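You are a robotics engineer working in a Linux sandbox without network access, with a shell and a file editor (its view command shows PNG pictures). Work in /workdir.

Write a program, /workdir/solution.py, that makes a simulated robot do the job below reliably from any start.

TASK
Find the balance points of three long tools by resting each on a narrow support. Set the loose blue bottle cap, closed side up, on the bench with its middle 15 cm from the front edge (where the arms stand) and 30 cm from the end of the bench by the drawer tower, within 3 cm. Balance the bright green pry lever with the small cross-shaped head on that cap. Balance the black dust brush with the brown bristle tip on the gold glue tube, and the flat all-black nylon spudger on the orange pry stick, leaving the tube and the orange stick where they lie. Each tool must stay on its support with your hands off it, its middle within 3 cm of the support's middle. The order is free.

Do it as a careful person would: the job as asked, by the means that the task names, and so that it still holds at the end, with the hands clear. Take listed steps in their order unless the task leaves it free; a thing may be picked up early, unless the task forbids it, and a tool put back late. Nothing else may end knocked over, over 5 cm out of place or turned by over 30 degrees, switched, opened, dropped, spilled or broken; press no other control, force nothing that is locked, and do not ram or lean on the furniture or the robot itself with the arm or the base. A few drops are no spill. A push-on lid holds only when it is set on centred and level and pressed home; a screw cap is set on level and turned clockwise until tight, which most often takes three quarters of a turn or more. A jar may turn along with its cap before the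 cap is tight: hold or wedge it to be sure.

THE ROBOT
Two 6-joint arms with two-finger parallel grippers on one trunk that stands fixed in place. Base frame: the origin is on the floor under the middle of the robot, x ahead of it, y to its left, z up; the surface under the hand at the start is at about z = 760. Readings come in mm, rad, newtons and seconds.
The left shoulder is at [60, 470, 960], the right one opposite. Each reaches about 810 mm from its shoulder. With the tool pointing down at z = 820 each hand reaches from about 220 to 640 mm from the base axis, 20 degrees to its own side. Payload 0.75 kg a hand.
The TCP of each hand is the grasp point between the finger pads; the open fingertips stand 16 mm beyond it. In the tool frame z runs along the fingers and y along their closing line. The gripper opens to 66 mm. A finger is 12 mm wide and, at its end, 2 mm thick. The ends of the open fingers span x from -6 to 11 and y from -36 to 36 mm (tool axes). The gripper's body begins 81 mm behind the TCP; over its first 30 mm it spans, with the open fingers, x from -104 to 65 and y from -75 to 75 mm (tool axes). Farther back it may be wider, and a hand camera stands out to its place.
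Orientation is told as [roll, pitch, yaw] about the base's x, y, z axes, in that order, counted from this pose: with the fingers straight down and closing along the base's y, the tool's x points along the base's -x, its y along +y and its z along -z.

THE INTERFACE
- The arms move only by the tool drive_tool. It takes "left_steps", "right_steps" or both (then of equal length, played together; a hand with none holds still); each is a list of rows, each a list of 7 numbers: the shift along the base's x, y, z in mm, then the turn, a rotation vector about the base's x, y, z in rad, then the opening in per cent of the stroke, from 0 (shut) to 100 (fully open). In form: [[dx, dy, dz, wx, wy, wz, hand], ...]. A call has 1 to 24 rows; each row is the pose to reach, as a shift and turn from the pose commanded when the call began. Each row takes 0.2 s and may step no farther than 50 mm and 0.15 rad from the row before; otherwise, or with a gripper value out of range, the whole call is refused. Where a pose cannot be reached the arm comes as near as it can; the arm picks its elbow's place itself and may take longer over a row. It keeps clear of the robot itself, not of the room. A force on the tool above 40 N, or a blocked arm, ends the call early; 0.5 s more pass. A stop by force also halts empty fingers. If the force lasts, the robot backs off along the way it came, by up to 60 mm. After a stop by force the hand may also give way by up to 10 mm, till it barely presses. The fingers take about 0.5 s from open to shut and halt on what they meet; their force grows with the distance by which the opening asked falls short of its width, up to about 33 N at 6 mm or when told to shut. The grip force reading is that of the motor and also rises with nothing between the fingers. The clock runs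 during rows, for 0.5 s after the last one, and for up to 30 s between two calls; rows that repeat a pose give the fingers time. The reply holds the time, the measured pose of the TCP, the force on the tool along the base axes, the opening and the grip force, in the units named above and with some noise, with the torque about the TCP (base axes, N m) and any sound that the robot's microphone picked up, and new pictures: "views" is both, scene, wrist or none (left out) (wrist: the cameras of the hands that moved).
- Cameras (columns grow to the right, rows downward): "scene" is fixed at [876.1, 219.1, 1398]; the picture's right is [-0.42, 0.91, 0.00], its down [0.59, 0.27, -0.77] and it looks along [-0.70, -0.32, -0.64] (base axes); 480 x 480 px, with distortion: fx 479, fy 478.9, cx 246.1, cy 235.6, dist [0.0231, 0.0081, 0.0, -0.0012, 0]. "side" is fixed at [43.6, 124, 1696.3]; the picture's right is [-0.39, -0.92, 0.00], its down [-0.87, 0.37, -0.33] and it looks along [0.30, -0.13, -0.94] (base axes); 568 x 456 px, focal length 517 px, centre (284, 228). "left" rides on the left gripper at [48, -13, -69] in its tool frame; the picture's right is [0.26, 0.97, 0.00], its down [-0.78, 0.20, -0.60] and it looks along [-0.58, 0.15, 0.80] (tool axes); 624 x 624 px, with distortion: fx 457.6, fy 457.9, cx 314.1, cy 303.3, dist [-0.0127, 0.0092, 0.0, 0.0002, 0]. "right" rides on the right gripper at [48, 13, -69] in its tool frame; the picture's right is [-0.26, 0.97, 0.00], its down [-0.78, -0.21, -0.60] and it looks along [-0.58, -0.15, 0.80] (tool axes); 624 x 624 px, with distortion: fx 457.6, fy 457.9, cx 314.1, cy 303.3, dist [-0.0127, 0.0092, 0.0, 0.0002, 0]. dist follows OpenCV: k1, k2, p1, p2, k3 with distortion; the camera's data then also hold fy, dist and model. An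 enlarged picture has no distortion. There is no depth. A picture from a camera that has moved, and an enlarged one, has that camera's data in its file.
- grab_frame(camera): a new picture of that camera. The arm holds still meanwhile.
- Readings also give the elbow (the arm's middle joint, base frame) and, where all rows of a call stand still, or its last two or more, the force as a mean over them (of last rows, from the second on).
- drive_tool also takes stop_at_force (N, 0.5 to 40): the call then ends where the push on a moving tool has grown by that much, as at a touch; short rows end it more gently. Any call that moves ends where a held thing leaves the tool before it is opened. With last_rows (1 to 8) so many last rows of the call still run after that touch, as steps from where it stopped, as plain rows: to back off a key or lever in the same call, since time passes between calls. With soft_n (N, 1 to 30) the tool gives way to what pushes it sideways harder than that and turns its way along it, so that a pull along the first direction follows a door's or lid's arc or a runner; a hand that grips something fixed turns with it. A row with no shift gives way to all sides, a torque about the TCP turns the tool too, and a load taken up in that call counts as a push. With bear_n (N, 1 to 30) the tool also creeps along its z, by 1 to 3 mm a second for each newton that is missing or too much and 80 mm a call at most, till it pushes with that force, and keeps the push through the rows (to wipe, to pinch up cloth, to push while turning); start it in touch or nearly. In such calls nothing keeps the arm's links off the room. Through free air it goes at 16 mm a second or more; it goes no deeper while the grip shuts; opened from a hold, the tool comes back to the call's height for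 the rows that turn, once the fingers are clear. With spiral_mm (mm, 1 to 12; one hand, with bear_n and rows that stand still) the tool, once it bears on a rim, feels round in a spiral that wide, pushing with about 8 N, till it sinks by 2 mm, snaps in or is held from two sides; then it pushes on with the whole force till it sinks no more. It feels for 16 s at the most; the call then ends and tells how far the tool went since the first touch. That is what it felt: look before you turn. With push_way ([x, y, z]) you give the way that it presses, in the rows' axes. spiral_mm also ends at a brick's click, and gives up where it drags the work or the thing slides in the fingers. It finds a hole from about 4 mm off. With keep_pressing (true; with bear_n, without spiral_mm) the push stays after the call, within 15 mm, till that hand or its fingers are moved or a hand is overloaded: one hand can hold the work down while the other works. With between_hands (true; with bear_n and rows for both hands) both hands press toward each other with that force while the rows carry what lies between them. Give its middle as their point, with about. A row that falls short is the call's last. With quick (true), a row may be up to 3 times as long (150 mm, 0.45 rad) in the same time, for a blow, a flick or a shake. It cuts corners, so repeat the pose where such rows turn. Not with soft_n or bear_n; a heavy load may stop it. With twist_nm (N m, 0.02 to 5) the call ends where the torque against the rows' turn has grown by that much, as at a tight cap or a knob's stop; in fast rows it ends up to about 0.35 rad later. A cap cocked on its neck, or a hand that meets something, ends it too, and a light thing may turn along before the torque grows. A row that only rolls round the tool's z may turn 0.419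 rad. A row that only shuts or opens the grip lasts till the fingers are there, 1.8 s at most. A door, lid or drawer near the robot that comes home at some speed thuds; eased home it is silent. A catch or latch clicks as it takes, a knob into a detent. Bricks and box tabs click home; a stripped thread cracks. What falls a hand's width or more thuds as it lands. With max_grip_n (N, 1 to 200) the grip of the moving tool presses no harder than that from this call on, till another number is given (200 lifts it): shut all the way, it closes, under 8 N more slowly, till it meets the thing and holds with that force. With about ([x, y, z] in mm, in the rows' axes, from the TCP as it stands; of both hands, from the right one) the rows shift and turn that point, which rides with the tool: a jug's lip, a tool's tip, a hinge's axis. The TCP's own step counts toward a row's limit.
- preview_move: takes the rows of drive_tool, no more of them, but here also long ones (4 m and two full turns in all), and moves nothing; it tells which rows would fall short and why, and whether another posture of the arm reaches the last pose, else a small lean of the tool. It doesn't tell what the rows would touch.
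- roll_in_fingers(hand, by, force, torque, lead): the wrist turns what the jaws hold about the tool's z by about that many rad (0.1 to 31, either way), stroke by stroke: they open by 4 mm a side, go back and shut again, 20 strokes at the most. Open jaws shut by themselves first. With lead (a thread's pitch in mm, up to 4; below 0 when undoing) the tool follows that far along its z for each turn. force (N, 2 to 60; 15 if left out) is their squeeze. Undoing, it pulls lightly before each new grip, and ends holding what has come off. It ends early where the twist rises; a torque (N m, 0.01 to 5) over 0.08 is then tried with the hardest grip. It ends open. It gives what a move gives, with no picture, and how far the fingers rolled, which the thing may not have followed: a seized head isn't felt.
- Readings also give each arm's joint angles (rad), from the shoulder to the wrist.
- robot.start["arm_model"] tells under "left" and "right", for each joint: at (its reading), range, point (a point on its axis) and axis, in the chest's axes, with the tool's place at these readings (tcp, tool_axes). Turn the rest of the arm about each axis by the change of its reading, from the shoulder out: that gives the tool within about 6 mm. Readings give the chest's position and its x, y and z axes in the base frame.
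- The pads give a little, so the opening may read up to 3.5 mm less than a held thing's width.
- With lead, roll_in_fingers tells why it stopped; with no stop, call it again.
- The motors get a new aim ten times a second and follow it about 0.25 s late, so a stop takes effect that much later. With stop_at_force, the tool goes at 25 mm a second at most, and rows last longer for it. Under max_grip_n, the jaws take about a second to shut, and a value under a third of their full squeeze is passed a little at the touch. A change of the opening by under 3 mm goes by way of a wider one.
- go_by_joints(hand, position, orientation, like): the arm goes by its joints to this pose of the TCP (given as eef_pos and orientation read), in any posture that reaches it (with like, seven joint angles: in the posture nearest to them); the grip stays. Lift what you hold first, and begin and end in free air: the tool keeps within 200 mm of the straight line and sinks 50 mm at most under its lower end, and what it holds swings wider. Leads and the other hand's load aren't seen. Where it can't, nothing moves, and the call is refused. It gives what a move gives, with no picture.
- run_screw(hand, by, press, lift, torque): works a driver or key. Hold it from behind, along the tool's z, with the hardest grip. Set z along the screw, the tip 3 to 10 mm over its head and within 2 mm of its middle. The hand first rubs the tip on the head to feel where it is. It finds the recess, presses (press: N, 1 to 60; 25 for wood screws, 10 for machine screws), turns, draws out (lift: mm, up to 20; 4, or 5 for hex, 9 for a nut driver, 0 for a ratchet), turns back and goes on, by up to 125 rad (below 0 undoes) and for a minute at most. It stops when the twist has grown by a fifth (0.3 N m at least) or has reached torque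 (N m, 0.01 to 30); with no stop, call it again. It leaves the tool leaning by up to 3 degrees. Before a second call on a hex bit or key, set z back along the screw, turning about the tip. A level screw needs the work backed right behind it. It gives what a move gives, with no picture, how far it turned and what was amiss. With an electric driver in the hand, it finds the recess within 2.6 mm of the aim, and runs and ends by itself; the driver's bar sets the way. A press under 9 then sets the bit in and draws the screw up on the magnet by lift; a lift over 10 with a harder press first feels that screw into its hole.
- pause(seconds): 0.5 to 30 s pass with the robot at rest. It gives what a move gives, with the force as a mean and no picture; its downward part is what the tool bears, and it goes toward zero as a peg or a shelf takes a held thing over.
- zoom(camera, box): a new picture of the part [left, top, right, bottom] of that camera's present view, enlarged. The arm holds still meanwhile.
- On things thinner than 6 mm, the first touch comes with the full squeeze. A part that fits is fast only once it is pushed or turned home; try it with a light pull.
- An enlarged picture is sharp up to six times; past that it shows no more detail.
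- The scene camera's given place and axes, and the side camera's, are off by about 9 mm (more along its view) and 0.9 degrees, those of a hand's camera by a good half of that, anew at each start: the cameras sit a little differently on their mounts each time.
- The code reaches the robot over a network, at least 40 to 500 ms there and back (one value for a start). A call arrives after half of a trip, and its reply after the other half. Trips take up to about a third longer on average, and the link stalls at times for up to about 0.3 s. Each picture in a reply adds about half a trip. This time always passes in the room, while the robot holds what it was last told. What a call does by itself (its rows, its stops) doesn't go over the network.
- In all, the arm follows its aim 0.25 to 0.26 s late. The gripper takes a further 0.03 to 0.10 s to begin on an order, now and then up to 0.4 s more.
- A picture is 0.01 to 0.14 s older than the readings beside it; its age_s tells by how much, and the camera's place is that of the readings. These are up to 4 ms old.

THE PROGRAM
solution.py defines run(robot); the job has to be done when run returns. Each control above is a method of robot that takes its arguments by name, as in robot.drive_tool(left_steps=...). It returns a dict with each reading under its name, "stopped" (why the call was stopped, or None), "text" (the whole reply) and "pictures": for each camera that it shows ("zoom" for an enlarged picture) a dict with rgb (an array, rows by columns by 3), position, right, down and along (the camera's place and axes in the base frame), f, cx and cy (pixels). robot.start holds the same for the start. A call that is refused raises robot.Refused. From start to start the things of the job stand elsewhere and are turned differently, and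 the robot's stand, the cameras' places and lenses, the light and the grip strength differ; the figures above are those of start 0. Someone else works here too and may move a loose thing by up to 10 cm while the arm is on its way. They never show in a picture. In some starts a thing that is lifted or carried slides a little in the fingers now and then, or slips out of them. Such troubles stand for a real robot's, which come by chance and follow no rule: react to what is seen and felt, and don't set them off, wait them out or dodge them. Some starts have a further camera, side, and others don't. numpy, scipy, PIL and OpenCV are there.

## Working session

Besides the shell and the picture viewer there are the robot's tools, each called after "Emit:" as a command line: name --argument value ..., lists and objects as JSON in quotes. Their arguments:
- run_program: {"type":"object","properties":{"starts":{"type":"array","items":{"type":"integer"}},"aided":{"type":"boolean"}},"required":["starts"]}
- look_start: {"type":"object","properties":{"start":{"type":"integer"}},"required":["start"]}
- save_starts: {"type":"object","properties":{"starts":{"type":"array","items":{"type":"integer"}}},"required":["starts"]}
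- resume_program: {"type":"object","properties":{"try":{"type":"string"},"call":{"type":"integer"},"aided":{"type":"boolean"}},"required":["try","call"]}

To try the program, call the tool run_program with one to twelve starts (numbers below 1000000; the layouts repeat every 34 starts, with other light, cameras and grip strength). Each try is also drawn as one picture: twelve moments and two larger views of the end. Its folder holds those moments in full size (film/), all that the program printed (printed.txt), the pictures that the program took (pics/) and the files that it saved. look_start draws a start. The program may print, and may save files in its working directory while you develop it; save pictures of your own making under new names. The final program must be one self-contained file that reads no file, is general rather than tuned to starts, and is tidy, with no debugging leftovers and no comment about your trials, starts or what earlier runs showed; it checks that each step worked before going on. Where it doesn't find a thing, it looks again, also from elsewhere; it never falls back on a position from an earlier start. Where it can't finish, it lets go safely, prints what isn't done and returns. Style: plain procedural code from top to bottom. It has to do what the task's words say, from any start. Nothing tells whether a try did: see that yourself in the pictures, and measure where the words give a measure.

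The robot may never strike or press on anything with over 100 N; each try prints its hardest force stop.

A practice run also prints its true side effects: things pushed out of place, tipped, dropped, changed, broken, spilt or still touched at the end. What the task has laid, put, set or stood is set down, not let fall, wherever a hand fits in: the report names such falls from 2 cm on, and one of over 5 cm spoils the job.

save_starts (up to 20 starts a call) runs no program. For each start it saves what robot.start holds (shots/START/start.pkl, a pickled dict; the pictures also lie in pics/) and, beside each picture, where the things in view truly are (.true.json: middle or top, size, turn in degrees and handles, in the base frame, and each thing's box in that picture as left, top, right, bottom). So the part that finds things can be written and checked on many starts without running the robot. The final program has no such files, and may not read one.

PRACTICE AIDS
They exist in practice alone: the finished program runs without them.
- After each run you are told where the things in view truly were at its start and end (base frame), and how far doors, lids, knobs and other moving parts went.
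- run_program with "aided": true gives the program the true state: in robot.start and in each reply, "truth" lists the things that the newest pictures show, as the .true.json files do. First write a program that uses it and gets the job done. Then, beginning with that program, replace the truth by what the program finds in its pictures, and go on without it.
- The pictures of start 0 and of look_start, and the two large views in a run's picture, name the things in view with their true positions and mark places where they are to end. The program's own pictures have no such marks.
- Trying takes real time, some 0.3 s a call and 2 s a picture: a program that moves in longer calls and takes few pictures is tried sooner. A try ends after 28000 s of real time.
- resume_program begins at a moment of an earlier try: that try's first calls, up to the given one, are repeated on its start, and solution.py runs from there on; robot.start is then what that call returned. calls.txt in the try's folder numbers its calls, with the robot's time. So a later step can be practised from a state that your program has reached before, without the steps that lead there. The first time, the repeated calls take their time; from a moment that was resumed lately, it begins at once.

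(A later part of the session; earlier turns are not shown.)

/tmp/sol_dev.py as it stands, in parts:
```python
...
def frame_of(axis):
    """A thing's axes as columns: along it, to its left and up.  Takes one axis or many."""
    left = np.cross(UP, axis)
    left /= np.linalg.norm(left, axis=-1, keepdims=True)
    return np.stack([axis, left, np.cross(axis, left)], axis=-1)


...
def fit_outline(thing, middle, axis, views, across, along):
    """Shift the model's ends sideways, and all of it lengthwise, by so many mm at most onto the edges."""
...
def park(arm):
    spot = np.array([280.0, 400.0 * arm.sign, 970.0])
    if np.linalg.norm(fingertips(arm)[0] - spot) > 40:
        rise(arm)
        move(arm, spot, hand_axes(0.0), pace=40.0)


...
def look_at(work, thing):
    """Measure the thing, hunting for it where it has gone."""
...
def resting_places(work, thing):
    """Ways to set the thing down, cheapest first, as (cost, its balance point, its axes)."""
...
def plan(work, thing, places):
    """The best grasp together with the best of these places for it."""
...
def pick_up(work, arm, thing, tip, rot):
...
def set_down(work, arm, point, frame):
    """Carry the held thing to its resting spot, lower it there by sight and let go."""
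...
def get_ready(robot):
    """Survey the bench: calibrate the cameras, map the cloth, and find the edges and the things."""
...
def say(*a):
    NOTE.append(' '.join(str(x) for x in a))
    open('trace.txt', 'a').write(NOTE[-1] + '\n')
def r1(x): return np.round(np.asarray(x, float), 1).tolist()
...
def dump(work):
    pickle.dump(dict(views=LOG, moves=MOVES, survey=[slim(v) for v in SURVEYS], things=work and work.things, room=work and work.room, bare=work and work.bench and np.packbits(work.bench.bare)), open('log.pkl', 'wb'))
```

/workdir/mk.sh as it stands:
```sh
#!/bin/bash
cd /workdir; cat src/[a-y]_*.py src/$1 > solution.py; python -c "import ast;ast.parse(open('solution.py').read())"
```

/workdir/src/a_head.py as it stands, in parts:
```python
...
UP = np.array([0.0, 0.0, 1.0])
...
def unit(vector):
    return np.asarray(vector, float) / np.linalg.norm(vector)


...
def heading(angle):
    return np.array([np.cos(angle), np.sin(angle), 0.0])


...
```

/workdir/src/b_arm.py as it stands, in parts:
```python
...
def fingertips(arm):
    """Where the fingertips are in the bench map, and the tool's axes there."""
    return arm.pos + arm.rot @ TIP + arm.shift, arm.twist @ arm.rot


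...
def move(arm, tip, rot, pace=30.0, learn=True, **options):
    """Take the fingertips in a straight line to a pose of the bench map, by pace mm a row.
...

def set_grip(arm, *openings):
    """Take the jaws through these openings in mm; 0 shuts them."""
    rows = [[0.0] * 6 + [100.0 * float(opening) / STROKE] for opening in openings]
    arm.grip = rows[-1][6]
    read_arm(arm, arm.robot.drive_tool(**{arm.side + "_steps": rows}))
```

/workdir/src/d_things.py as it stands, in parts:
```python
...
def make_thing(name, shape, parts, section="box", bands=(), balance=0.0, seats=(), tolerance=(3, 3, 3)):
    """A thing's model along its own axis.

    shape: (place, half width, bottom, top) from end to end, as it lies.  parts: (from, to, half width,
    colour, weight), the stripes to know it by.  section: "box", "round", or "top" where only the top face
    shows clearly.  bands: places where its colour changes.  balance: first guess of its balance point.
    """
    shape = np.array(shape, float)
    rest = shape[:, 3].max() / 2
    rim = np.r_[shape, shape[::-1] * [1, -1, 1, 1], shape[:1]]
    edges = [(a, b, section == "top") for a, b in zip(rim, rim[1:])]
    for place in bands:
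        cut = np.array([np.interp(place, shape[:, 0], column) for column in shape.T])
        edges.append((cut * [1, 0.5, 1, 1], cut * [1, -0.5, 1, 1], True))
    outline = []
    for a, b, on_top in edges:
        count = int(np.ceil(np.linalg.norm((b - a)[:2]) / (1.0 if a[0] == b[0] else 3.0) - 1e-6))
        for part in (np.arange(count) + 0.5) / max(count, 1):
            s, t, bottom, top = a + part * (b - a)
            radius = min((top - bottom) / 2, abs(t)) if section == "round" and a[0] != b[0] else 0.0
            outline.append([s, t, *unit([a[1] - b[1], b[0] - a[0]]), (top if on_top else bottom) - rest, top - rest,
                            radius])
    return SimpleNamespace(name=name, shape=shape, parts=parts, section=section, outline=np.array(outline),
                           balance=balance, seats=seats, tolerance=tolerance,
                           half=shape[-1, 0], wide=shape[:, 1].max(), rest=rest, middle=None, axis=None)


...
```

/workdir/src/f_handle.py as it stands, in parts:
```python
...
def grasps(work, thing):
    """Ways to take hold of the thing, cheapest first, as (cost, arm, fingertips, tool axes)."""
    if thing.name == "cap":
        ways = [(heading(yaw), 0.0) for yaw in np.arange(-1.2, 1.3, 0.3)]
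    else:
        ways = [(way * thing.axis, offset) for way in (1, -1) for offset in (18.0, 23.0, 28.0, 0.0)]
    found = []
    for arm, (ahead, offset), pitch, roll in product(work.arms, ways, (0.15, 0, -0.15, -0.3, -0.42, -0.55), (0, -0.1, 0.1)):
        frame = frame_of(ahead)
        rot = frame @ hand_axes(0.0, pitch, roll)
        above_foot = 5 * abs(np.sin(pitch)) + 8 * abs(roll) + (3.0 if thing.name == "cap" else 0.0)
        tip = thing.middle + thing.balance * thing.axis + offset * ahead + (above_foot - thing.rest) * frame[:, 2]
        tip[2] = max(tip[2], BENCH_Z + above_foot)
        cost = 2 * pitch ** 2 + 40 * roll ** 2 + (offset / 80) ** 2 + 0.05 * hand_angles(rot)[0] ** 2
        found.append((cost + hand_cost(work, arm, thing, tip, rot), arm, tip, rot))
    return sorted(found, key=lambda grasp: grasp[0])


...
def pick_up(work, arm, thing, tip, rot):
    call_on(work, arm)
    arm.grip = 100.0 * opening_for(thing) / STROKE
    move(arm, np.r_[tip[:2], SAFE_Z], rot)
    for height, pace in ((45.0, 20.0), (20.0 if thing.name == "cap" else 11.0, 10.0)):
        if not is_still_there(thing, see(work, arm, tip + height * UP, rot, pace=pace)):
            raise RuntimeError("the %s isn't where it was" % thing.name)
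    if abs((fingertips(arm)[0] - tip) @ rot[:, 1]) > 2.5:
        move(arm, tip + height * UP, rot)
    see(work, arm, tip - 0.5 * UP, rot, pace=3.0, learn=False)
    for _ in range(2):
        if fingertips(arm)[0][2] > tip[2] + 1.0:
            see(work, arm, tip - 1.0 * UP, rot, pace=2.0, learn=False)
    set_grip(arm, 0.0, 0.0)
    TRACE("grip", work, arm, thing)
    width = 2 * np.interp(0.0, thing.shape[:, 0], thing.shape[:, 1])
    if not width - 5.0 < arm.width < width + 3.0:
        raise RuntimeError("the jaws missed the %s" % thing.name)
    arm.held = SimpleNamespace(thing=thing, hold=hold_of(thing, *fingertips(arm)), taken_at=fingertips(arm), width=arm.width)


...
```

```bash
cd /workdir; grep -vE "^ see|rough|still|TRUTH glue|close" runs/014_start0/trace.txt; grep "^ see" runs/014_start0/trace.txt | sed -E 's/.*aim (\[[^]]*\]) err (\[[^]]*\]).*/\1 \2/' | awk '{printf "%s%s%s%s ", $3,$4,$5,$6} END {print ""}'
```

```text
bench [214.0, -452.0] 0.0 goal [364.0, -152.0, 760.0]
TRIAL -15 1
plan brush 0.88 left [318.8, 105.2, 762.0] [-0.   -0.42  0.  ] hold [24.9, -0.0, -12.8] end [-0.5  -0.42  0.03]
grip brush 5.6 [318.8, 104.9, 763.3]
release brush off [-0.9, -1.0, -0.5] slope -0.7
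TRUTH dust brush [377.0, -66.0, 769.0] -90.0 49 [756.0, 782.0]
RESULT balance point in tube [-26.3, 11.7, 10.1] azimuth -95.8 pitch 4.5 tube moved [0.4, 0.4, 0.0]
TRIAL -15 -1
plan brush 1.84 right [409.8, -70.9, 770.2] [-0.1   0.07  0.1 ] hold [28.0, 0.0, 2.2] end [0.49 0.15 0.43]
grip brush 5.6 [409.9, -71.7, 769.9]
release brush off [0.8, -0.1, -1.3] slope 0.2
TRUTH dust brush [395.0, -59.0, 772.0] 122.0 132 [765.0, 780.0]
RESULT balance point in tube [-18.2, -6.5, 13.0] azimuth -59.3 pitch 0.4 tube moved [-0.5, 0.2, 0.0]
TRIAL -9 1
plan brush 0.55 right [423.8, -45.6, 769.6] [ 0.53 -0.01  0.  ] hold [28.0, 0.0, -3.6] end [-0.5   0.    0.03]
grip brush 5.3 [424.0, -45.9, 767.2]
release brush off [0.4, 0.7, 0.3] slope 0.6
TRUTH dust brush [380.0, -56.0, 772.0] -104.0 15 [757.0, 787.0]
RESULT balance point in tube [-17.7, 9.4, 13.6] azimuth -102.0 pitch 7.1 tube moved [0.0, 0.5, 0.0]
TRIAL -21 -1
plan brush 0.75 right [411.3, -64.6, 773.5] [-0.21 -0.12  0.  ] hold [28.0, -0.0, -3.6] end [0.49 0.   0.33]
grip brush 5.9 [410.4, -65.8, 771.0]
release brush off [0.3, 0.2, 0.4] slope 0.4
TRUTH dust brush [397.0, -69.0, 769.0] 128.0 167 [758.0, 780.0]
RESULT balance point in tube [-28.2, -8.6, 9.7] azimuth -51.5 pitch 3.1 tube moved [0.0, 0.5, 0.0]
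TRIAL -27 1
plan brush 0.80 right [423.8, -51.4, 768.3] [0.67 0.1  0.  ] hold [28.1, 0.0, 1.4] end [-0.5   0.15  0.03]
grip brush 5.3 [423.7, -51.9, 767.1]
release brush off [0.1, 0.3, 1.0] slope 0.2
TRUTH dust brush [384.0, -67.0, 769.0] 63.0 169 [763.0, 775.0]
RESULT balance point in tube [-30.1, 6.3, 9.9] azimuth -116.7 pitch -1.0 tube moved [0.9, 0.9, 0.0]
TRIAL -18 1
plan brush 0.43 right [412.4, -82.4, 766.6] [-0.48  0.17  0.  ] hold [28.1, 0.0, 1.4] end [-0.5   0.15  0.18]
grip brush 5.3 [412.5, -82.8, 766.7]
release brush off [0.3, 1.1, 0.8] slope 0.3
TRUTH dust brush [379.0, -65.0, 769.0] -94.0 49 [757.0, 780.0]
RESULT balance point in tube [-28.8, 11.8, 9.9] azimuth -98.5 pitch 4.5 tube moved [0.8, 1.8, 0.0]
143.7][-1.3,2.4,-2.5] 143.7][-0.4,-1.6,-0.5] 153.9][-2.8,0.1,-2.7] 153.9][0.2,0.5,0.1] 47.0][4.0,3.8,-2.2] 13.0][0.3,1.4,-0.4] 1.5][-0.5,0.1,2.0] 1.0][-0.8,0.1,2.0] 1.0][-0.1,0.0,2.2] 32.3][-1.5,0.2,0.8] 32.3][-2.9,2.6,-2.9] 17.0][2.3,-1.0,3.5] 17.0][0.2,0.2,0.1] 12.7][-1.3,-0.5,-0.5] 120.5][-2.6,-1.6,-0.7] 120.5][0.4,-2.0,0.3] 55.2][-0.8,-0.8,-0.8] 21.2][-0.2,0.7,-1.0] 9.7][0.3,-0.6,0.4] 32.4][-0.6,-0.1,-0.6] 30.5][-1.3,-2.0,2.6] 15.2][0.5,-1.0,-0.4] 10.9][1.3,0.0,1.6] 10.9][0.7,-0.4,1.0] 10.9][0.5,0.7,-0.9] 112.0][-1.5,-0.1,-2.6] 112.0][0.5,-0.0,-1.5] 54.6][0.1,0.2,-0.2] 20.6][0.4,-0.5,0.7] 9.1][0.0,-0.0,-1.8] 26.8][0.7,1.4,-1.1] 26.6][-1.2,1.6,-4.6] 13.0][-1.0,-0.0,0.0] 8.7][0.8,0.5,0.8] 143.7][-1.1,-1.0,0.9] 143.7][-0.3,-0.4,-0.9] 58.5][-0.6,-1.6,-2.9] 24.5][-0.2,-1.0,-0.7] 13.0][-0.6,-0.2,-1.7] 30.0][-0.7,1.3,1.1] 26.9][0.8,-0.1,2.5] 9.9][0.5,0.1,-0.1] 5.6][0.3,0.2,0.8] 112.0][-0.8,0.7,-1.3] 112.0][-0.3,-1.9,-1.0] 53.3][0.5,-1.0,-1.1] 19.3][-0.1,-1.4,1.1] 7.8][1.8,1.5,3.6] 7.3][-0.7,-0.7,-0.7] 30.0][-0.2,0.1,2.0] 28.5][0.4,4.6,2.5] 9.7][-0.1,-0.6,0.4]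 5.4][0.4,0.4,1.6] 5.4][0.1,-0.2,1.3] 5.4][0.3,0.2,1.3] 112.0][-1.6,-0.8,0.1] 112.0][-1.9,1.4,1.3] 51.6][-0.3,1.4,2.3] 17.6][0.2,0.5,0.4] 6.1][0.3,-0.3,0.8] 29.4][1.0,0.1,0.5] 29.9][1.1,0.5,1.5] 13.7][0.5,0.0,1.0] 9.4][0.0,0.3,1.8] 9.4][0.2,0.4,1.9] 9.4][0.6,0.5,1.4] 143.7][-1.3,-0.5,-0.3] 143.7][-1.0,0.6,-1.4] 
```

```bash
cd /workdir && cat > src/z_brush.py <<'E'


TRIALS = [(-8, 2.5, -1, 0), (-8, 2.5, -1, 0), (-8, 2.5, -1, 1), (-8, 2.5, -1, 1), (-8, 2.5, -1, 0)]
def let_go(arm):
    thing, arm.held = arm.held and arm.held.thing, None
    w = arm.width
    set_grip(arm, *np.linspace(3.1, 8.0, 10))
    set_grip(arm, *np.linspace(8.2, 11.3, 8))
    set_grip(arm, *np.linspace(11.5, 14.5, 8))
    set_grip(arm, 17, 19)
    tip, rot = fingertips(arm)
    away = unit(UP - (UP @ rot[:, 1]) * rot[:, 1])
    move(arm, tip + 30 * away, rot, pace=8.0, learn=False, views='wrist')

def run(robot):
    import traceback
    work = None
    truth = {}
    class Spy:
        start = robot.start
        def drive_tool(self, **k):
            side = 'left' if 'left_steps' in k else 'right'
            grip_only = not np.any(np.array(k[side + '_steps'])[:, :6])
            if grip_only: k['views'] = 'wrist'
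            r = robot.drive_tool(**k)
            for t in r.get('truth') or []:
                truth[t['name']] = t
                if t['name'] == 'dust brush' and work: say('   T', 'GRIP' if grip_only else '    ', r[side + '_grip_width'], t['centre'], t['yaw'], t['tilt'], t['foot_top_z'], 'Fz', r[side + '_wrist_force'][2])
            return r
    try:
        work = get_ready(Spy())
        thing, tube = work.things['brush'], work.things['tube']
        look_at(work, tube); look_at(work, thing)
        from_bench = True
        for s, t, side, roll in TRIALS:
            tube.seats = [((s, t * side, 10.65 + 0.29 * (s + 15) - 0.167 * t), (-0.29, 0.167 * side, 1), 1.05 * side, 0.0)]
            say('TRIAL', s, t, side, roll)
            try:
                places = [p for p in resting_places(work, thing) if abs(p[2][2, 1]) < 0.05] if not from_bench else [p for p in resting_places(work, thing) if 0.28 < abs(p[2][2, 1]) < 0.35]
                arm, tip, rot, point, frame = plan(work, thing, places)
                pick_up(work, arm, thing, tip, rot)
                set_down(work, arm, point, frame)
                look_at(work, thing)
                old = tube.middle
                tube.middle, tube.axis = fit_outline(tube, tube.middle, tube.axis, work.last_views, 4, 5)
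                f = frame_of(tube.axis)
                a = thing.axis @ f
                from_bench = thing.middle[2] < 766
                say('RESULT balance point in tube', r1((thing.middle + thing.balance * thing.axis - tube.middle) @ f + [0, 0, 9]), 'azimuth', r1(np.degrees(np.arctan2(a[1], a[0]))), 'pitch', r1(np.degrees(a[2])), 'tube moved', r1(tube.middle - old))
            except RuntimeError as e:
                say('TROUBLE', e); print(e)
                for arm in work.arms:
                    if fingertips(arm)[0][2] < 830: let_go(arm)
                look_at(work, tube); look_at(work, thing)
        for arm in work.arms: park(arm)
    except Exception:
        traceback.print_exc()
    dump(work)
E
./mk.sh z_brush.py
```

```text
(no output)
```

Emit:
run_program --starts '[23]' --aided true

```text
start 23: the program ran to its end; ended at 303 s after 113 calls; force stops 0; side effects: none; picture: runs/015_start23/film.png
truly, at the start (base frame, mm): bottle cap middle [470.0, -210.0, 768.0], turned -90.0 degrees; repair bench top [410.0, 310.0, 760.0], turned -90.0 degrees; pry lever middle [354.0, -251.0, 762.0], turned -90.0 degrees; dust brush middle [313.0, 10.0, 764.0], turned -90.0 degrees; glue tube middle [391.0, -93.0, 769.0], turned 0.0 degrees; nylon spudger middle [308.0, 219.0, 762.0], turned -90.0 degrees; pry stick middle [292.0, 72.0, 761.0], turned 11.0 degrees; glue cap middle [391.0, -52.0, 769.0], turned 0.0 degrees; charger switch middle [564.0, -216.0, 783.0], turned to -12.0 degrees (shut -12.0, open 12.0); water bottle middle [540.0, -446.0, 844.0], turned 71.0 degrees; screw dish middle [515.0, 75.0, 767.0], turned -90.0 degrees; screen cloth middle [569.0, -327.0, 763.0], its own corners [[496.0, -268.0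, 763.0], [511.0, -395.0, 765.0], [639.0, -385.0, 763.0], [623.0, -258.0, 763.0]], 100% lying open; battery charger middle [640.0, -190.0, 787.0], turned -93.0 degrees; battery clip middle [672.0, -192.0, 813.0], turned to -0.0 degrees (shut 0.0, open 100.0); warming plate switch middle [622.0, -65.0, 791.0], turned to -12.0 degrees (shut -12.0, open 12.0); temperature dial middle [613.0, -28.0, 790.0], turned to 0.0 degrees (shut 0.0, open 120.0)
truly, at the end (base frame, mm): bottle cap middle [470.0, -210.0, 768.0], turned -90.0 degrees; repair bench top [410.0, 310.0, 760.0], turned -90.0 degrees; pry lever middle [354.0, -251.0, 762.0], turned -90.0 degrees; dust brush middle [417.0, -116.0, 763.0], turned 63.0 degrees; glue tube middle [389.0, -90.0, 769.0], turned -2.0 degrees; nylon spudger middle [308.0, 219.0, 762.0], turned -90.0 degrees; pry stick middle [292.0, 72.0, 761.0], turned 11.0 degrees; water bottle middle [540.0, -446.0, 844.0], turned 71.0 degrees; screen cloth middle [569.0, -327.0, 763.0], its own corners [[496.0, -268.0, 763.0], [511.0, -395.0, 765.0], [639.0, -385.0, 763.0], [623.0, -258.0, 763.0]], 100% lying open; charger switch middle [564.0, -216.0, 783.0], turned to -12.0 degrees (shut -12.0, open 12.0); glue cap middle [390.0, -49.0, 769.0], turned -2.0 degrees
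truly, parts that move: charger switch turns from -12 (shut) to 12 (open) degrees: -12 at the start, -12 to -12 on the way, -12 at the end; battery clip turns from 0 (shut) to 100 (open) degrees: -0 at the start, -0 to -0 on the way, -0 at the end; warming plate switch turns from -12 (shut) to 12 (open) degrees: -12 at the start, -12 to -12 on the way, -12 at the end; temperature dial turns from 0 (shut) to 120 (open) degrees: 0 at the start, 0 to 0 on the way, 0 at the end
```

```bash
cd /workdir; grep -vE "^ see|rough|still|TRUTH glue|close" runs/015_start23/trace.txt | sed 's/\.0//g' | uniq
```

```text
bench [214, -503] 0 goal [364, -203, 760]
   T      65.9 [313, 10, 764] -90 0 [760, 768] Fz -0.9
   T      65.9 [313, 10, 764] -90 0 [760, 768] Fz -2.9
   T      65.9 [313, 10, 764] -90 0 [760, 768] Fz -0.5
   T      65.9 [313, 10, 764] -90 0 [760, 768] Fz -4.3
TRIAL -8 2.5 -1 0
plan brush 0.14 right [347.9, 10.3, 760] [-01  0.    0.  ] hold [28, 0, -3.6] end [0.51 0.   0.32]
   T      18.6 [313, 10, 764] -90 0 [760, 768] Fz -4.7
   T      18.6 [313, 10, 764] -90 0 [760, 768] Fz 1.1
   T      18.6 [313, 10, 764] -90 0 [760, 768] Fz 1.4
   T      18.6 [313, 10, 764] -90 0 [760, 768] Fz 1.9
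   T      18.6 [313, 10, 764] -90 0 [760, 768] Fz 2.4
   T      18.6 [313, 10, 764] -90 0 [760, 768] Fz 1.4
   T GRIP 5.1 [312, 11, 765] -90 0 [760, 769] Fz 1.2
grip brush 5.1 [348.3, 11.3, 762.3]
   T      5.1 [312, 11, 794] -90 0 [789, 798] Fz -6.3
   T      5.1 [395, -103, 799] -61 20 [791, 806] Fz 0.6
   T      5.1 [391, -102, 779] -61 19 [773, 786] Fz 0.9
   T      5.1 [393, -101, 776] -60 19 [771, 782] Fz 1.4
release brush off [0.6, -0.2, -0.7] slope 0.5
   T GRIP 8.2 [393, -104, 775] 123 172 [765, 784] Fz 0.9
   T GRIP 11 [394, -108, 773] 128 167 [762, 784] Fz 1.4
   T GRIP 14.1 [394, -108, 773] 128 167 [762, 784] Fz -0.6
   T GRIP 19 [394, -108, 773] 128 167 [762, 784] Fz -0.6
   T      19 [394, -108, 773] 128 167 [762, 784] Fz -3.5
   T      65.4 [394, -108, 773] 128 167 [762, 784] Fz -1
   T      65.4 [394, -108, 773] 128 167 [762, 784] Fz 1.7
RESULT balance point in tube [-14.6, -6.3, 14] azimuth -50.8 pitch 2.9 tube moved [0.1, -0, 0]
TRIAL -8 2.5 -1 0
plan brush 0.71 right [424.3, -88.4, 772.6] [0.67 0.1  0.  ] hold [28.1, -0, 1.4] end [0.51 0.15 02]
   T      19.4 [394, -108, 773] 128 167 [762, 784] Fz -1.6
   T      19.4 [394, -108, 773] 128 167 [762, 784] Fz 0.7
   T      19.4 [394, -108, 773] 128 167 [762, 784] Fz 1.5
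   T      19.4 [394, -108, 773] 128 167 [762, 784] Fz 2.3
   T GRIP 5.1 [394, -108, 777] 129 175 [767, 787] Fz -1.3
grip brush 5.1 [424.9, -87.9, 772.3]
   T      5.1 [394, -107, 795] 129 175 [784, 805] Fz -4
   T      5.1 [391, -100, 796] 120 176 [789, 802] Fz 0.7
   T      5.1 [391, -102, 782] 120 176 [776, 788] Fz 1.2
   T      5.1 [392, -101, 779] 120 176 [773, 785] Fz 1.9
release brush off [1.1, -0.3, 0.3] slope 0.6
   T GRIP 6.7 [393, -102, 775] 122 176 [766, 785] Fz 0.8
   T GRIP 13.4 [396, -107, 773] -49 8 [765, 782] Fz 0.7
   T GRIP 14.9 [418, -122, 763] 66 90 [760, 767] Fz 0.4
   T GRIP 19.8 [418, -122, 763] 66 90 [760, 767] Fz 1.2
   T      19.8 [418, -122, 763] 66 90 [760, 767] Fz -4.5
   T      19.8 [418, -122, 763] 66 90 [760, 767] Fz -6.9
   T      65.9 [418, -122, 763] 66 90 [760, 767] Fz -3.5
   T      65.9 [418, -122, 763] 66 90 [760, 767] Fz -3.3
   T      65.9 [418, -122, 763] 66 90 [760, 767] Fz 2.8
   T      65.9 [418, -122, 763] 66 90 [760, 767] Fz 0.7
RESULT balance point in tube [-29.2, -29.6, 3.6] azimuth -23.1 pitch 0 tube moved [-0.8, 0.5, 0]
TRIAL -8 2.5 -1 1
plan brush 0.21 right [435.9, -95.2, 760] [1.14 0.   0.  ] hold [28, -0, -3.6] end [0.5  0.   0.32]
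   T      18.9 [418, -122, 763] 66 90 [760, 767] Fz 1.2
   T      18.9 [418, -122, 763] 66 90 [760, 767] Fz 0.9
   T      18.9 [418, -122, 763] 66 90 [760, 767] Fz 1.3
   T      18.6 [418, -122, 763] 66 90 [760, 767] Fz 7.6
   T      19.2 [418, -122, 763] 66 90 [760, 767] Fz 11.3
   T      18.6 [418, -122, 763] 66 90 [760, 767] Fz 8.9
   T GRIP 6.1 [421, -121, 764] -48 89 [760, 768] Fz 6
grip brush 6.1 [437.7, -94.8, 762]
   T      6.1 [420, -121, 790] -29 89 [786, 794] Fz -5.2
   T      6.1 [395, -96, 794] -67 70 [788, 801] Fz -3.6
   T      6.1 [393, -100, 781] -62 71 [776, 785] Fz 1.9
   T      6.1 [393, -100, 775] -61 71 [770, 780] Fz 2.7
release brush off [-0.6, -0.8, -0.8] slope -0.2
   T GRIP 7.8 [394, -101, 775] -41 71 [761, 789] Fz 1.1
   T GRIP 10.9 [394, -101, 775] -42 71 [761, 789] Fz -0.3
   T GRIP 13.9 [394, -101, 775] -42 71 [761, 789] Fz -0.1
   T GRIP 18.9 [394, -101, 775] -42 71 [761, 789] Fz 0.2
   T      18.9 [394, -101, 775] -42 71 [761, 789] Fz -5.3
   T      18.9 [394, -101, 775] -42 71 [761, 789] Fz -4.5
   T      65.9 [394, -101, 775] -42 71 [761, 789] Fz -1.7
   T      65.9 [394, -101, 775] -42 71 [761, 789] Fz 2.8
RESULT balance point in tube [-10.4, -4.4, 16.3] azimuth -57.3 pitch -5.7 tube moved [0.1, 0.5, 0]
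TRIAL -8 2.5 -1 1
plan brush 0.54 right [423.1, -86.4, 770] [0.55 0.1  0.  ] hold [28, 0, -3.6] end [0.5  0.   02]
   T      18.9 [394, -101, 775] -42 71 [761, 789] Fz 4.8
   T      18.9 [394, -101, 775] -42 71 [761, 789] Fz -0.8
   T      18.9 [394, -101, 775] -42 71 [761, 789] Fz 1.1
   T      18.9 [394, -101, 775] -42 71 [761, 789] Fz 1
   T      18.9 [394, -101, 775] -42 71 [761, 789] Fz 0.8
   T GRIP 5.3 [394, -101, 775] -48 58 [760, 790] Fz 0.9
grip brush 5.3 [423.5, -86, 769.4]
   T      5.3 [396, -100, 792] -48 58 [777, 806] Fz -3.9
   T      5.3 [394, -99, 791] -61 57 [785, 796] Fz -4.3
   T      5.3 [393, -99, 778] -61 56 [772, 784] Fz 1
   T      5.3 [393, -98, 776] -60 57 [770, 782] Fz 1.9
   T      5.1 [393, -99, 776] -59 58 [768, 783] Fz 3.3
   T      5.1 [393, -99, 775] -58 58 [767, 784] Fz 2.6
release brush off [0.7, -0.5, 0.6] slope 0.2
   T GRIP 7 [394, -100, 776] -55 45 [763, 788] Fz 0.1
   T GRIP 11 [394, -106, 773] 129 167 [761, 785] Fz 1.3
   T GRIP 15 [394, -106, 773] 129 167 [761, 785] Fz 1.6
   T GRIP 18.9 [394, -106, 773] 129 167 [761, 785] Fz 1.1
   T      18.9 [394, -106, 773] 129 167 [761, 785] Fz -3.4
   T      18.9 [394, -106, 773] 129 167 [761, 785] Fz -6.8
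   T      65.9 [394, -106, 773] 129 167 [761, 785] Fz -2.5
   T      65.9 [394, -106, 773] 129 167 [761, 785] Fz 0.6
RESULT balance point in tube [-15.6, -7.3, 13.9] azimuth -48.5 pitch 3.7 tube moved [-0.9, 1.7, 0]
TRIAL -8 2.5 -1 0
plan brush 0.65 right [423, -86.6, 772.8] [0.69 09 0.  ] hold [28.1, -0, 1.4] end [0.48 0.15 02]
   T      18.9 [394, -106, 773] 129 167 [761, 785] Fz 1
   T      18.9 [394, -106, 773] 129 167 [761, 785] Fz -0.3
   T      18.9 [394, -106, 773] 129 167 [761, 785] Fz 1
   T      18.9 [394, -106, 773] 129 167 [761, 785] Fz 1.6
   T GRIP 5.1 [394, -106, 777] 130 174 [766, 789] Fz 1.5
grip brush 5.1 [424.1, -86.1, 772.7]
   T      5.1 [395, -105, 796] 130 174 [784, 808] Fz -3.2
   T      5.1 [390, -98, 796] 118 175 [790, 803] Fz -0.5
   T      5.1 [391, -98, 784] 118 175 [777, 790] Fz 0.2
   T      5.1 [391, -98, 780] 118 175 [774, 786] Fz 1.2
release brush off [1.1, -0.1, 0.2] slope 0.4
   T GRIP 6.7 [392, -100, 775] 123 172 [759, 791] Fz 2.1
   T GRIP 11.4 [417, -116, 764] 151 95 [760, 768] Fz 1.1
   T GRIP 14.2 [417, -116, 763] 63 90 [760, 767] Fz 0.5
   T GRIP 19.4 [417, -116, 763] 63 90 [760, 767] Fz 1.9
   T      19.4 [417, -116, 763] 63 90 [760, 767] Fz -3
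   T      19.4 [417, -116, 763] 63 90 [760, 767] Fz -4.4
   T      65.9 [417, -116, 763] 63 90 [760, 767] Fz -3.5
   T      65.9 [417, -116, 763] 63 90 [760, 767] Fz 0.1
   T      65.9 [417, -116, 763] 63 90 [760, 767] Fz -1
   T      65.9 [417, -116, 763] 63 90 [760, 767] Fz -3.1
RESULT balance point in tube [-25.6, -29.9, 3.6] azimuth -25.4 pitch 0 tube moved [-0.7, 0.4, 0]
   T      65.9 [417, -116, 763] 63 90 [760, 767] Fz 0.1
```

```bash
cd /workdir
python - <<'E'
p='src/b_arm.py'; s=open(p).read()
s=s.replace("def set_grip(arm, *openings):","def set_grip(arm, *openings, **options):").replace('''**{arm.side + "_steps": rows}))''','''**{arm.side + "_steps": rows}, **options))''')
open(p,'w').write(s)
p='src/f_handle.py'; s=open(p).read()
s=s.replace("set_grip(arm, 0.0, 0.0)","set_grip(arm, 0.0, 0.0, max_grip_n=thing.squeeze)")
s=s.replace("for offset in (18.0, 23.0, 28.0, 0.0)]","for offset in thing.offsets]")
open(p,'w').write(s)
p='src/d_things.py'; s=open(p).read()
s=s.replace("tolerance=tolerance,\n","tolerance=tolerance, squeeze=200, offsets=(18.0, 23.0, 28.0, 0.0),\n")
open(p,'w').write(s)
E
cat > src/z_brush.py <<'E'


VARIANTS = [dict(n=6, lean=-0.16, offset=23, steps=(19,)), dict(n=6, lean=-0.16, offset=0, steps=(9.6, 12.9, 16.2, 19.5)),
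            dict(n=15, lean=-0.16, offset=23, steps=(9.6, 12.9, 16.2, 19.5)), dict(n=6, lean=0.15, offset=0, steps=(9.6, 12.9, 16.2, 19.5)),
            dict(n=30, lean=-0.16, offset=23, steps=(19,))]
NOW = {}
def let_go(arm):
    thing, arm.held = arm.held and arm.held.thing, None
    for w in NOW['steps']: set_grip(arm, w)
    tip, rot = fingertips(arm)
    away = unit(UP - (UP @ rot[:, 1]) * rot[:, 1])
    move(arm, tip + 30 * away, rot, pace=8.0, learn=False)

def run(robot):
    import traceback
    work = None
    last = [None]
    class Spy:
        start = robot.start
        def drive_tool(self, **k):
            side = 'left' if 'left_steps' in k else 'right'
            grip_only = not np.any(np.array(k[side + '_steps'])[:, :6])
            r = robot.drive_tool(**k)
            for t in r.get('truth') or []:
                if t['name'] == 'dust brush' and work:
                    line = '%s %d %d %d' % ([int(v) for v in t['centre']], t['yaw'], t['tilt'], t['foot_top_z'][0])
                    if grip_only: say('   T', last[0], '-> w', r[side + '_grip_width'], line)
                    last[0] = line
            return r
    try:
        work = get_ready(Spy())
        thing, tube = work.things['brush'], work.things['tube']
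        look_at(work, tube); look_at(work, thing)
        first = int(abs(robot.start['left_eef_pos'][0]) * 10) % len(VARIANTS)
        for k in range(5):
            NOW.update(VARIANTS[(first + k) % len(VARIANTS)])
            thing.squeeze, thing.offsets = NOW['n'], (NOW['offset'],)
            s, t = -10, 3
            say('TRIAL', NOW)
            try:
                places = []
                for side, way in product((1, -1), (1, -1)):
                    axes = frame_of(tube.axis); ahead = way * axes @ heading(1.05 * side); normal = axes @ unit([-0.29, 0.167 * side, 1])
                    point = tube.middle + axes @ [s, t * side, 10.65 + 0.29 * (s + 15) - 0.167 * t - 9] + 3.5 * normal
                    up = np.cos(NOW['lean']) * UP + np.sin(NOW['lean']) * unit(normal * [1, 1, 0]); up = unit(up - (up @ ahead) * ahead)
                    places.append((0.0, point, np.c_[ahead, np.cross(up, ahead), up]))
                arm, tip, rot, point, frame = plan(work, thing, places)
                pick_up(work, arm, thing, tip, rot)
                set_down(work, arm, point, frame)
                look_at(work, thing)
                old = tube.middle
                tube.middle, tube.axis = fit_outline(tube, tube.middle, tube.axis, work.last_views, 4, 5)
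                f = frame_of(tube.axis)
                a = thing.axis @ f
                say('RESULT', last[0], 'bp', r1((thing.middle + thing.balance * thing.axis - tube.middle) @ f + [0, 0, 9]), 'az', r1(np.degrees(np.arctan2(a[1], a[0]))), 'pitch', r1(np.degrees(a[2])), 'tube moved', r1(np.linalg.norm(tube.middle - old)))
            except RuntimeError as e:
                say('TROUBLE', e)
                for arm in work.arms:
                    if fingertips(arm)[0][2] < 830: let_go(arm)
                look_at(work, tube); look_at(work, thing)
        for arm in work.arms: park(arm)
    except Exception:
        traceback.print_exc()
    dump(work)
E
./mk.sh z_brush.py
```

```text
(no output)
```

Emit:
run_program --starts '[23,31,10]' --aided true

```text
start 23: the program ran to its end; ended at 264 s after 108 calls; force stops 0; side effects: none; picture: runs/016_start23/film.png
truly, at the start (base frame, mm): bottle cap middle [470.0, -210.0, 768.0], turned -90.0 degrees; repair bench top [410.0, 310.0, 760.0], turned -90.0 degrees; pry lever middle [354.0, -251.0, 762.0], turned -90.0 degrees; dust brush middle [313.0, 10.0, 764.0], turned -90.0 degrees; glue tube middle [391.0, -93.0, 769.0], turned 0.0 degrees; nylon spudger middle [308.0, 219.0, 762.0], turned -90.0 degrees; pry stick middle [292.0, 72.0, 761.0], turned 11.0 degrees; glue cap middle [391.0, -52.0, 769.0], turned 0.0 degrees; charger switch middle [564.0, -216.0, 783.0], turned to -12.0 degrees (shut -12.0, open 12.0); water bottle middle [540.0, -446.0, 844.0], turned 71.0 degrees; screw dish middle [515.0, 75.0, 767.0], turned -90.0 degrees; screen cloth middle [569.0, -327.0, 763.0], its own corners [[496.0, -268.0, 763.0], [511.0, -395.0, 765.0], [639.0, -385.0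, 763.0], [623.0, -258.0, 763.0]], 100% lying open; battery charger middle [640.0, -190.0, 787.0], turned -93.0 degrees; battery clip middle [672.0, -192.0, 813.0], turned to -0.0 degrees (shut 0.0, open 100.0); warming plate switch middle [622.0, -65.0, 791.0], turned to -12.0 degrees (shut -12.0, open 12.0); temperature dial middle [613.0, -28.0, 790.0], turned to 0.0 degrees (shut 0.0, open 120.0)
truly, at the end (base frame, mm): bottle cap middle [470.0, -210.0, 768.0], turned -90.0 degrees; repair bench top [410.0, 310.0, 760.0], turned -90.0 degrees; pry lever middle [354.0, -251.0, 762.0], turned -90.0 degrees; dust brush middle [391.0, -102.0, 770.0], turned 60.0 degrees; glue tube middle [400.0, -79.0, 769.0], turned 0.0 degrees; nylon spudger middle [308.0, 219.0, 762.0], turned -90.0 degrees; pry stick middle [292.0, 72.0, 761.0], turned 11.0 degrees; water bottle middle [540.0, -446.0, 844.0], turned 71.0 degrees; screen cloth middle [569.0, -327.0, 763.0], its own corners [[496.0, -268.0, 763.0], [511.0, -395.0, 765.0], [639.0, -385.0, 763.0], [623.0, -258.0, 763.0]], 100% lying open; charger switch middle [564.0, -216.0, 783.0], turned to -12.0 degrees (shut -12.0, open 12.0); glue cap middle [400.0, -38.0, 769.0], turned 0.0 degrees
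truly, parts that move: charger switch turns from -12 (shut) to 12 (open) degrees: -12 at the start, -12 to -12 on the way, -12 at the end; battery clip turns from 0 (shut) to 100 (open) degrees: -0 at the start, -0 to -0 on the way, -0 at the end; warming plate switch turns from -12 (shut) to 12 (open) degrees: -12 at the start, -12 to -12 on the way, -12 at the end; temperature dial turns from 0 (shut) to 120 (open) degrees: 0 at the start, 0 to 0 on the way, 0 at the end

start 31: the program ran to its end; ended at 323 s after 115 calls; force stops 0; side effects: none; picture: runs/016_start31/film.png
truly, at the start (base frame, mm): bottle cap middle [520.0, -160.0, 768.0], turned -90.0 degrees; repair bench top [460.0, 360.0, 760.0], turned -90.0 degrees; pry lever middle [440.0, -294.0, 762.0], turned -90.0 degrees; dust brush middle [539.0, 60.0, 764.0], turned -90.0 degrees; glue tube middle [441.0, -43.0, 769.0], turned 0.0 degrees; nylon spudger middle [370.0, 110.0, 762.0], turned -90.0 degrees; pry stick middle [491.0, 207.0, 761.0], turned 175.0 degrees; glue cap middle [441.0, -2.0, 769.0], turned 0.0 degrees; water bottle middle [591.0, -401.0, 844.0], turned -126.0 degrees; charger switch middle [614.0, -166.0, 783.0], turned to -12.0 degrees (shut -12.0, open 12.0); screen cloth middle [619.0, -277.0, 763.0], its own corners [[546.0, -218.0, 763.0], [561.0, -345.0, 765.0], [689.0, -335.0, 763.0], [673.0, -208.0, 763.0]], 100% lying open; screw dish middle [565.0, 125.0, 767.0], turned -90.0 degrees; battery charger middle [690.0, -140.0, 787.0], turned -93.0 degrees; battery clip middle [722.0, -142.0, 813.0], turned to -0.0 degrees (shut 0.0, open 100.0); temperature dial middle [663.0, 22.0, 790.0], turned to 0.0 degrees (shut 0.0, open 120.0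); warming plate switch middle [672.0, -15.0, 791.0], turned to -12.0 degrees (shut -12.0, open 12.0)
truly, at the end (base frame, mm): bottle cap middle [520.0, -160.0, 768.0], turned -90.0 degrees; repair bench top [460.0, 360.0, 760.0], turned -90.0 degrees; pry lever middle [440.0, -294.0, 762.0], turned -90.0 degrees; dust brush middle [435.0, -48.0, 772.0], turned 63.0 degrees; glue tube middle [445.0, -33.0, 769.0], turned 0.0 degrees; nylon spudger middle [370.0, 110.0, 762.0], turned -90.0 degrees; pry stick middle [491.0, 207.0, 761.0], turned 175.0 degrees; water bottle middle [591.0, -401.0, 844.0], turned -126.0 degrees; screen cloth middle [619.0, -277.0, 763.0], its own corners [[546.0, -218.0, 763.0], [561.0, -345.0, 765.0], [689.0, -335.0, 763.0], [673.0, -208.0, 763.0]], 100% lying open
truly, parts that move: charger switch turns from -12 (shut) to 12 (open) degrees: -12 at the start, -12 to -12 on the way, -12 at the end; battery clip turns from 0 (shut) to 100 (open) degrees: -0 at the start, -0 to -0 on the way, -0 at the end; temperature dial turns from 0 (shut) to 120 (open) degrees: 0 at the start, 0 to 0 on the way, 0 at the end; warming plate switch turns from -12 (shut) to 12 (open) degrees: -12 at the start, -12 to -12 on the way, -12 at the end

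start 10: the program ran to its end; ended at 310 s after 110 calls; force stops 0; side effects: none; picture: runs/016_start10/film.png
truly, at the start (base frame, mm): bottle cap middle [470.0, -210.0, 768.0], turned -90.0 degrees; repair bench top [410.0, 310.0, 760.0], turned -90.0 degrees; pry lever middle [436.0, -293.0, 762.0], turned -90.0 degrees; dust brush middle [334.0, 55.0, 764.0], turned -90.0 degrees; glue tube middle [391.0, -93.0, 769.0], turned 0.0 degrees; nylon spudger middle [295.0, 142.0, 762.0], turned -90.0 degrees; pry stick middle [433.0, 154.0, 761.0], turned -40.0 degrees; water bottle middle [532.0, -452.0, 844.0], turned -25.0 degrees; glue cap middle [391.0, -52.0, 769.0], turned 0.0 degrees; screw dish middle [515.0, 75.0, 767.0], turned -90.0 degrees; charger switch middle [564.0, -216.0, 783.0], turned to -12.0 degrees (shut -12.0, open 12.0); screen cloth middle [569.0, -327.0, 763.0], its own corners [[496.0, -268.0, 763.0], [511.0, -395.0, 765.0], [639.0, -385.0, 763.0], [623.0, -258.0, 763.0]], 100% lying open; battery charger middle [640.0, -190.0, 787.0], turned -93.0 degrees; battery clip middle [672.0, -192.0, 813.0], turned to -0.0 degrees (shut 0.0, open 100.0); temperature dial middle [613.0, -28.0, 790.0], turned to 0.0 degrees (shut 0.0, open 120.0); warming plate switch middle [622.0, -65.0, 791.0], turned to -12.0 degrees (shut -12.0, open 12.0)
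truly, at the end (base frame, mm): bottle cap middle [470.0, -210.0, 768.0], turned -90.0 degrees; repair bench top [410.0, 310.0, 760.0], turned -90.0 degrees; pry lever middle [436.0, -293.0, 762.0], turned -90.0 degrees; dust brush middle [388.0, -103.0, 770.0], turned 55.0 degrees; glue tube middle [400.0, -82.0, 769.0], turned 0.0 degrees; nylon spudger middle [295.0, 142.0, 762.0], turned -90.0 degrees; pry stick middle [433.0, 154.0, 761.0], turned -40.0 degrees; water bottle middle [532.0, -452.0, 844.0], turned -25.0 degrees; screen cloth middle [569.0, -327.0, 763.0], its own corners [[496.0, -268.0, 763.0], [511.0, -395.0, 765.0], [639.0, -385.0, 763.0], [623.0, -258.0, 763.0]], 100% lying open; charger switch middle [564.0, -216.0, 783.0], turned to -12.0 degrees (shut -12.0, open 12.0); glue cap middle [400.0, -41.0, 769.0], turned 0.0 degrees
truly, parts that move: charger switch turns from -12 (shut) to 12 (open) degrees: -12 at the start, -12 to -12 on the way, -12 at the end; battery clip turns from 0 (shut) to 100 (open) degrees: -0 at the start, -0 to -0 on the way, -0 at the end; temperature dial turns from 0 (shut) to 120 (open) degrees: 0 at the start, 0 to 0 on the way, 0 at the end; warming plate switch turns from -12 (shut) to 12 (open) degrees: -12 at the start, -12 to -12 on the way, -12 at the end; plus contact pin slides from 0 (shut) to 1 (open) mm: -0 at the start, -0 to -0 on the way, -0 at the end
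```

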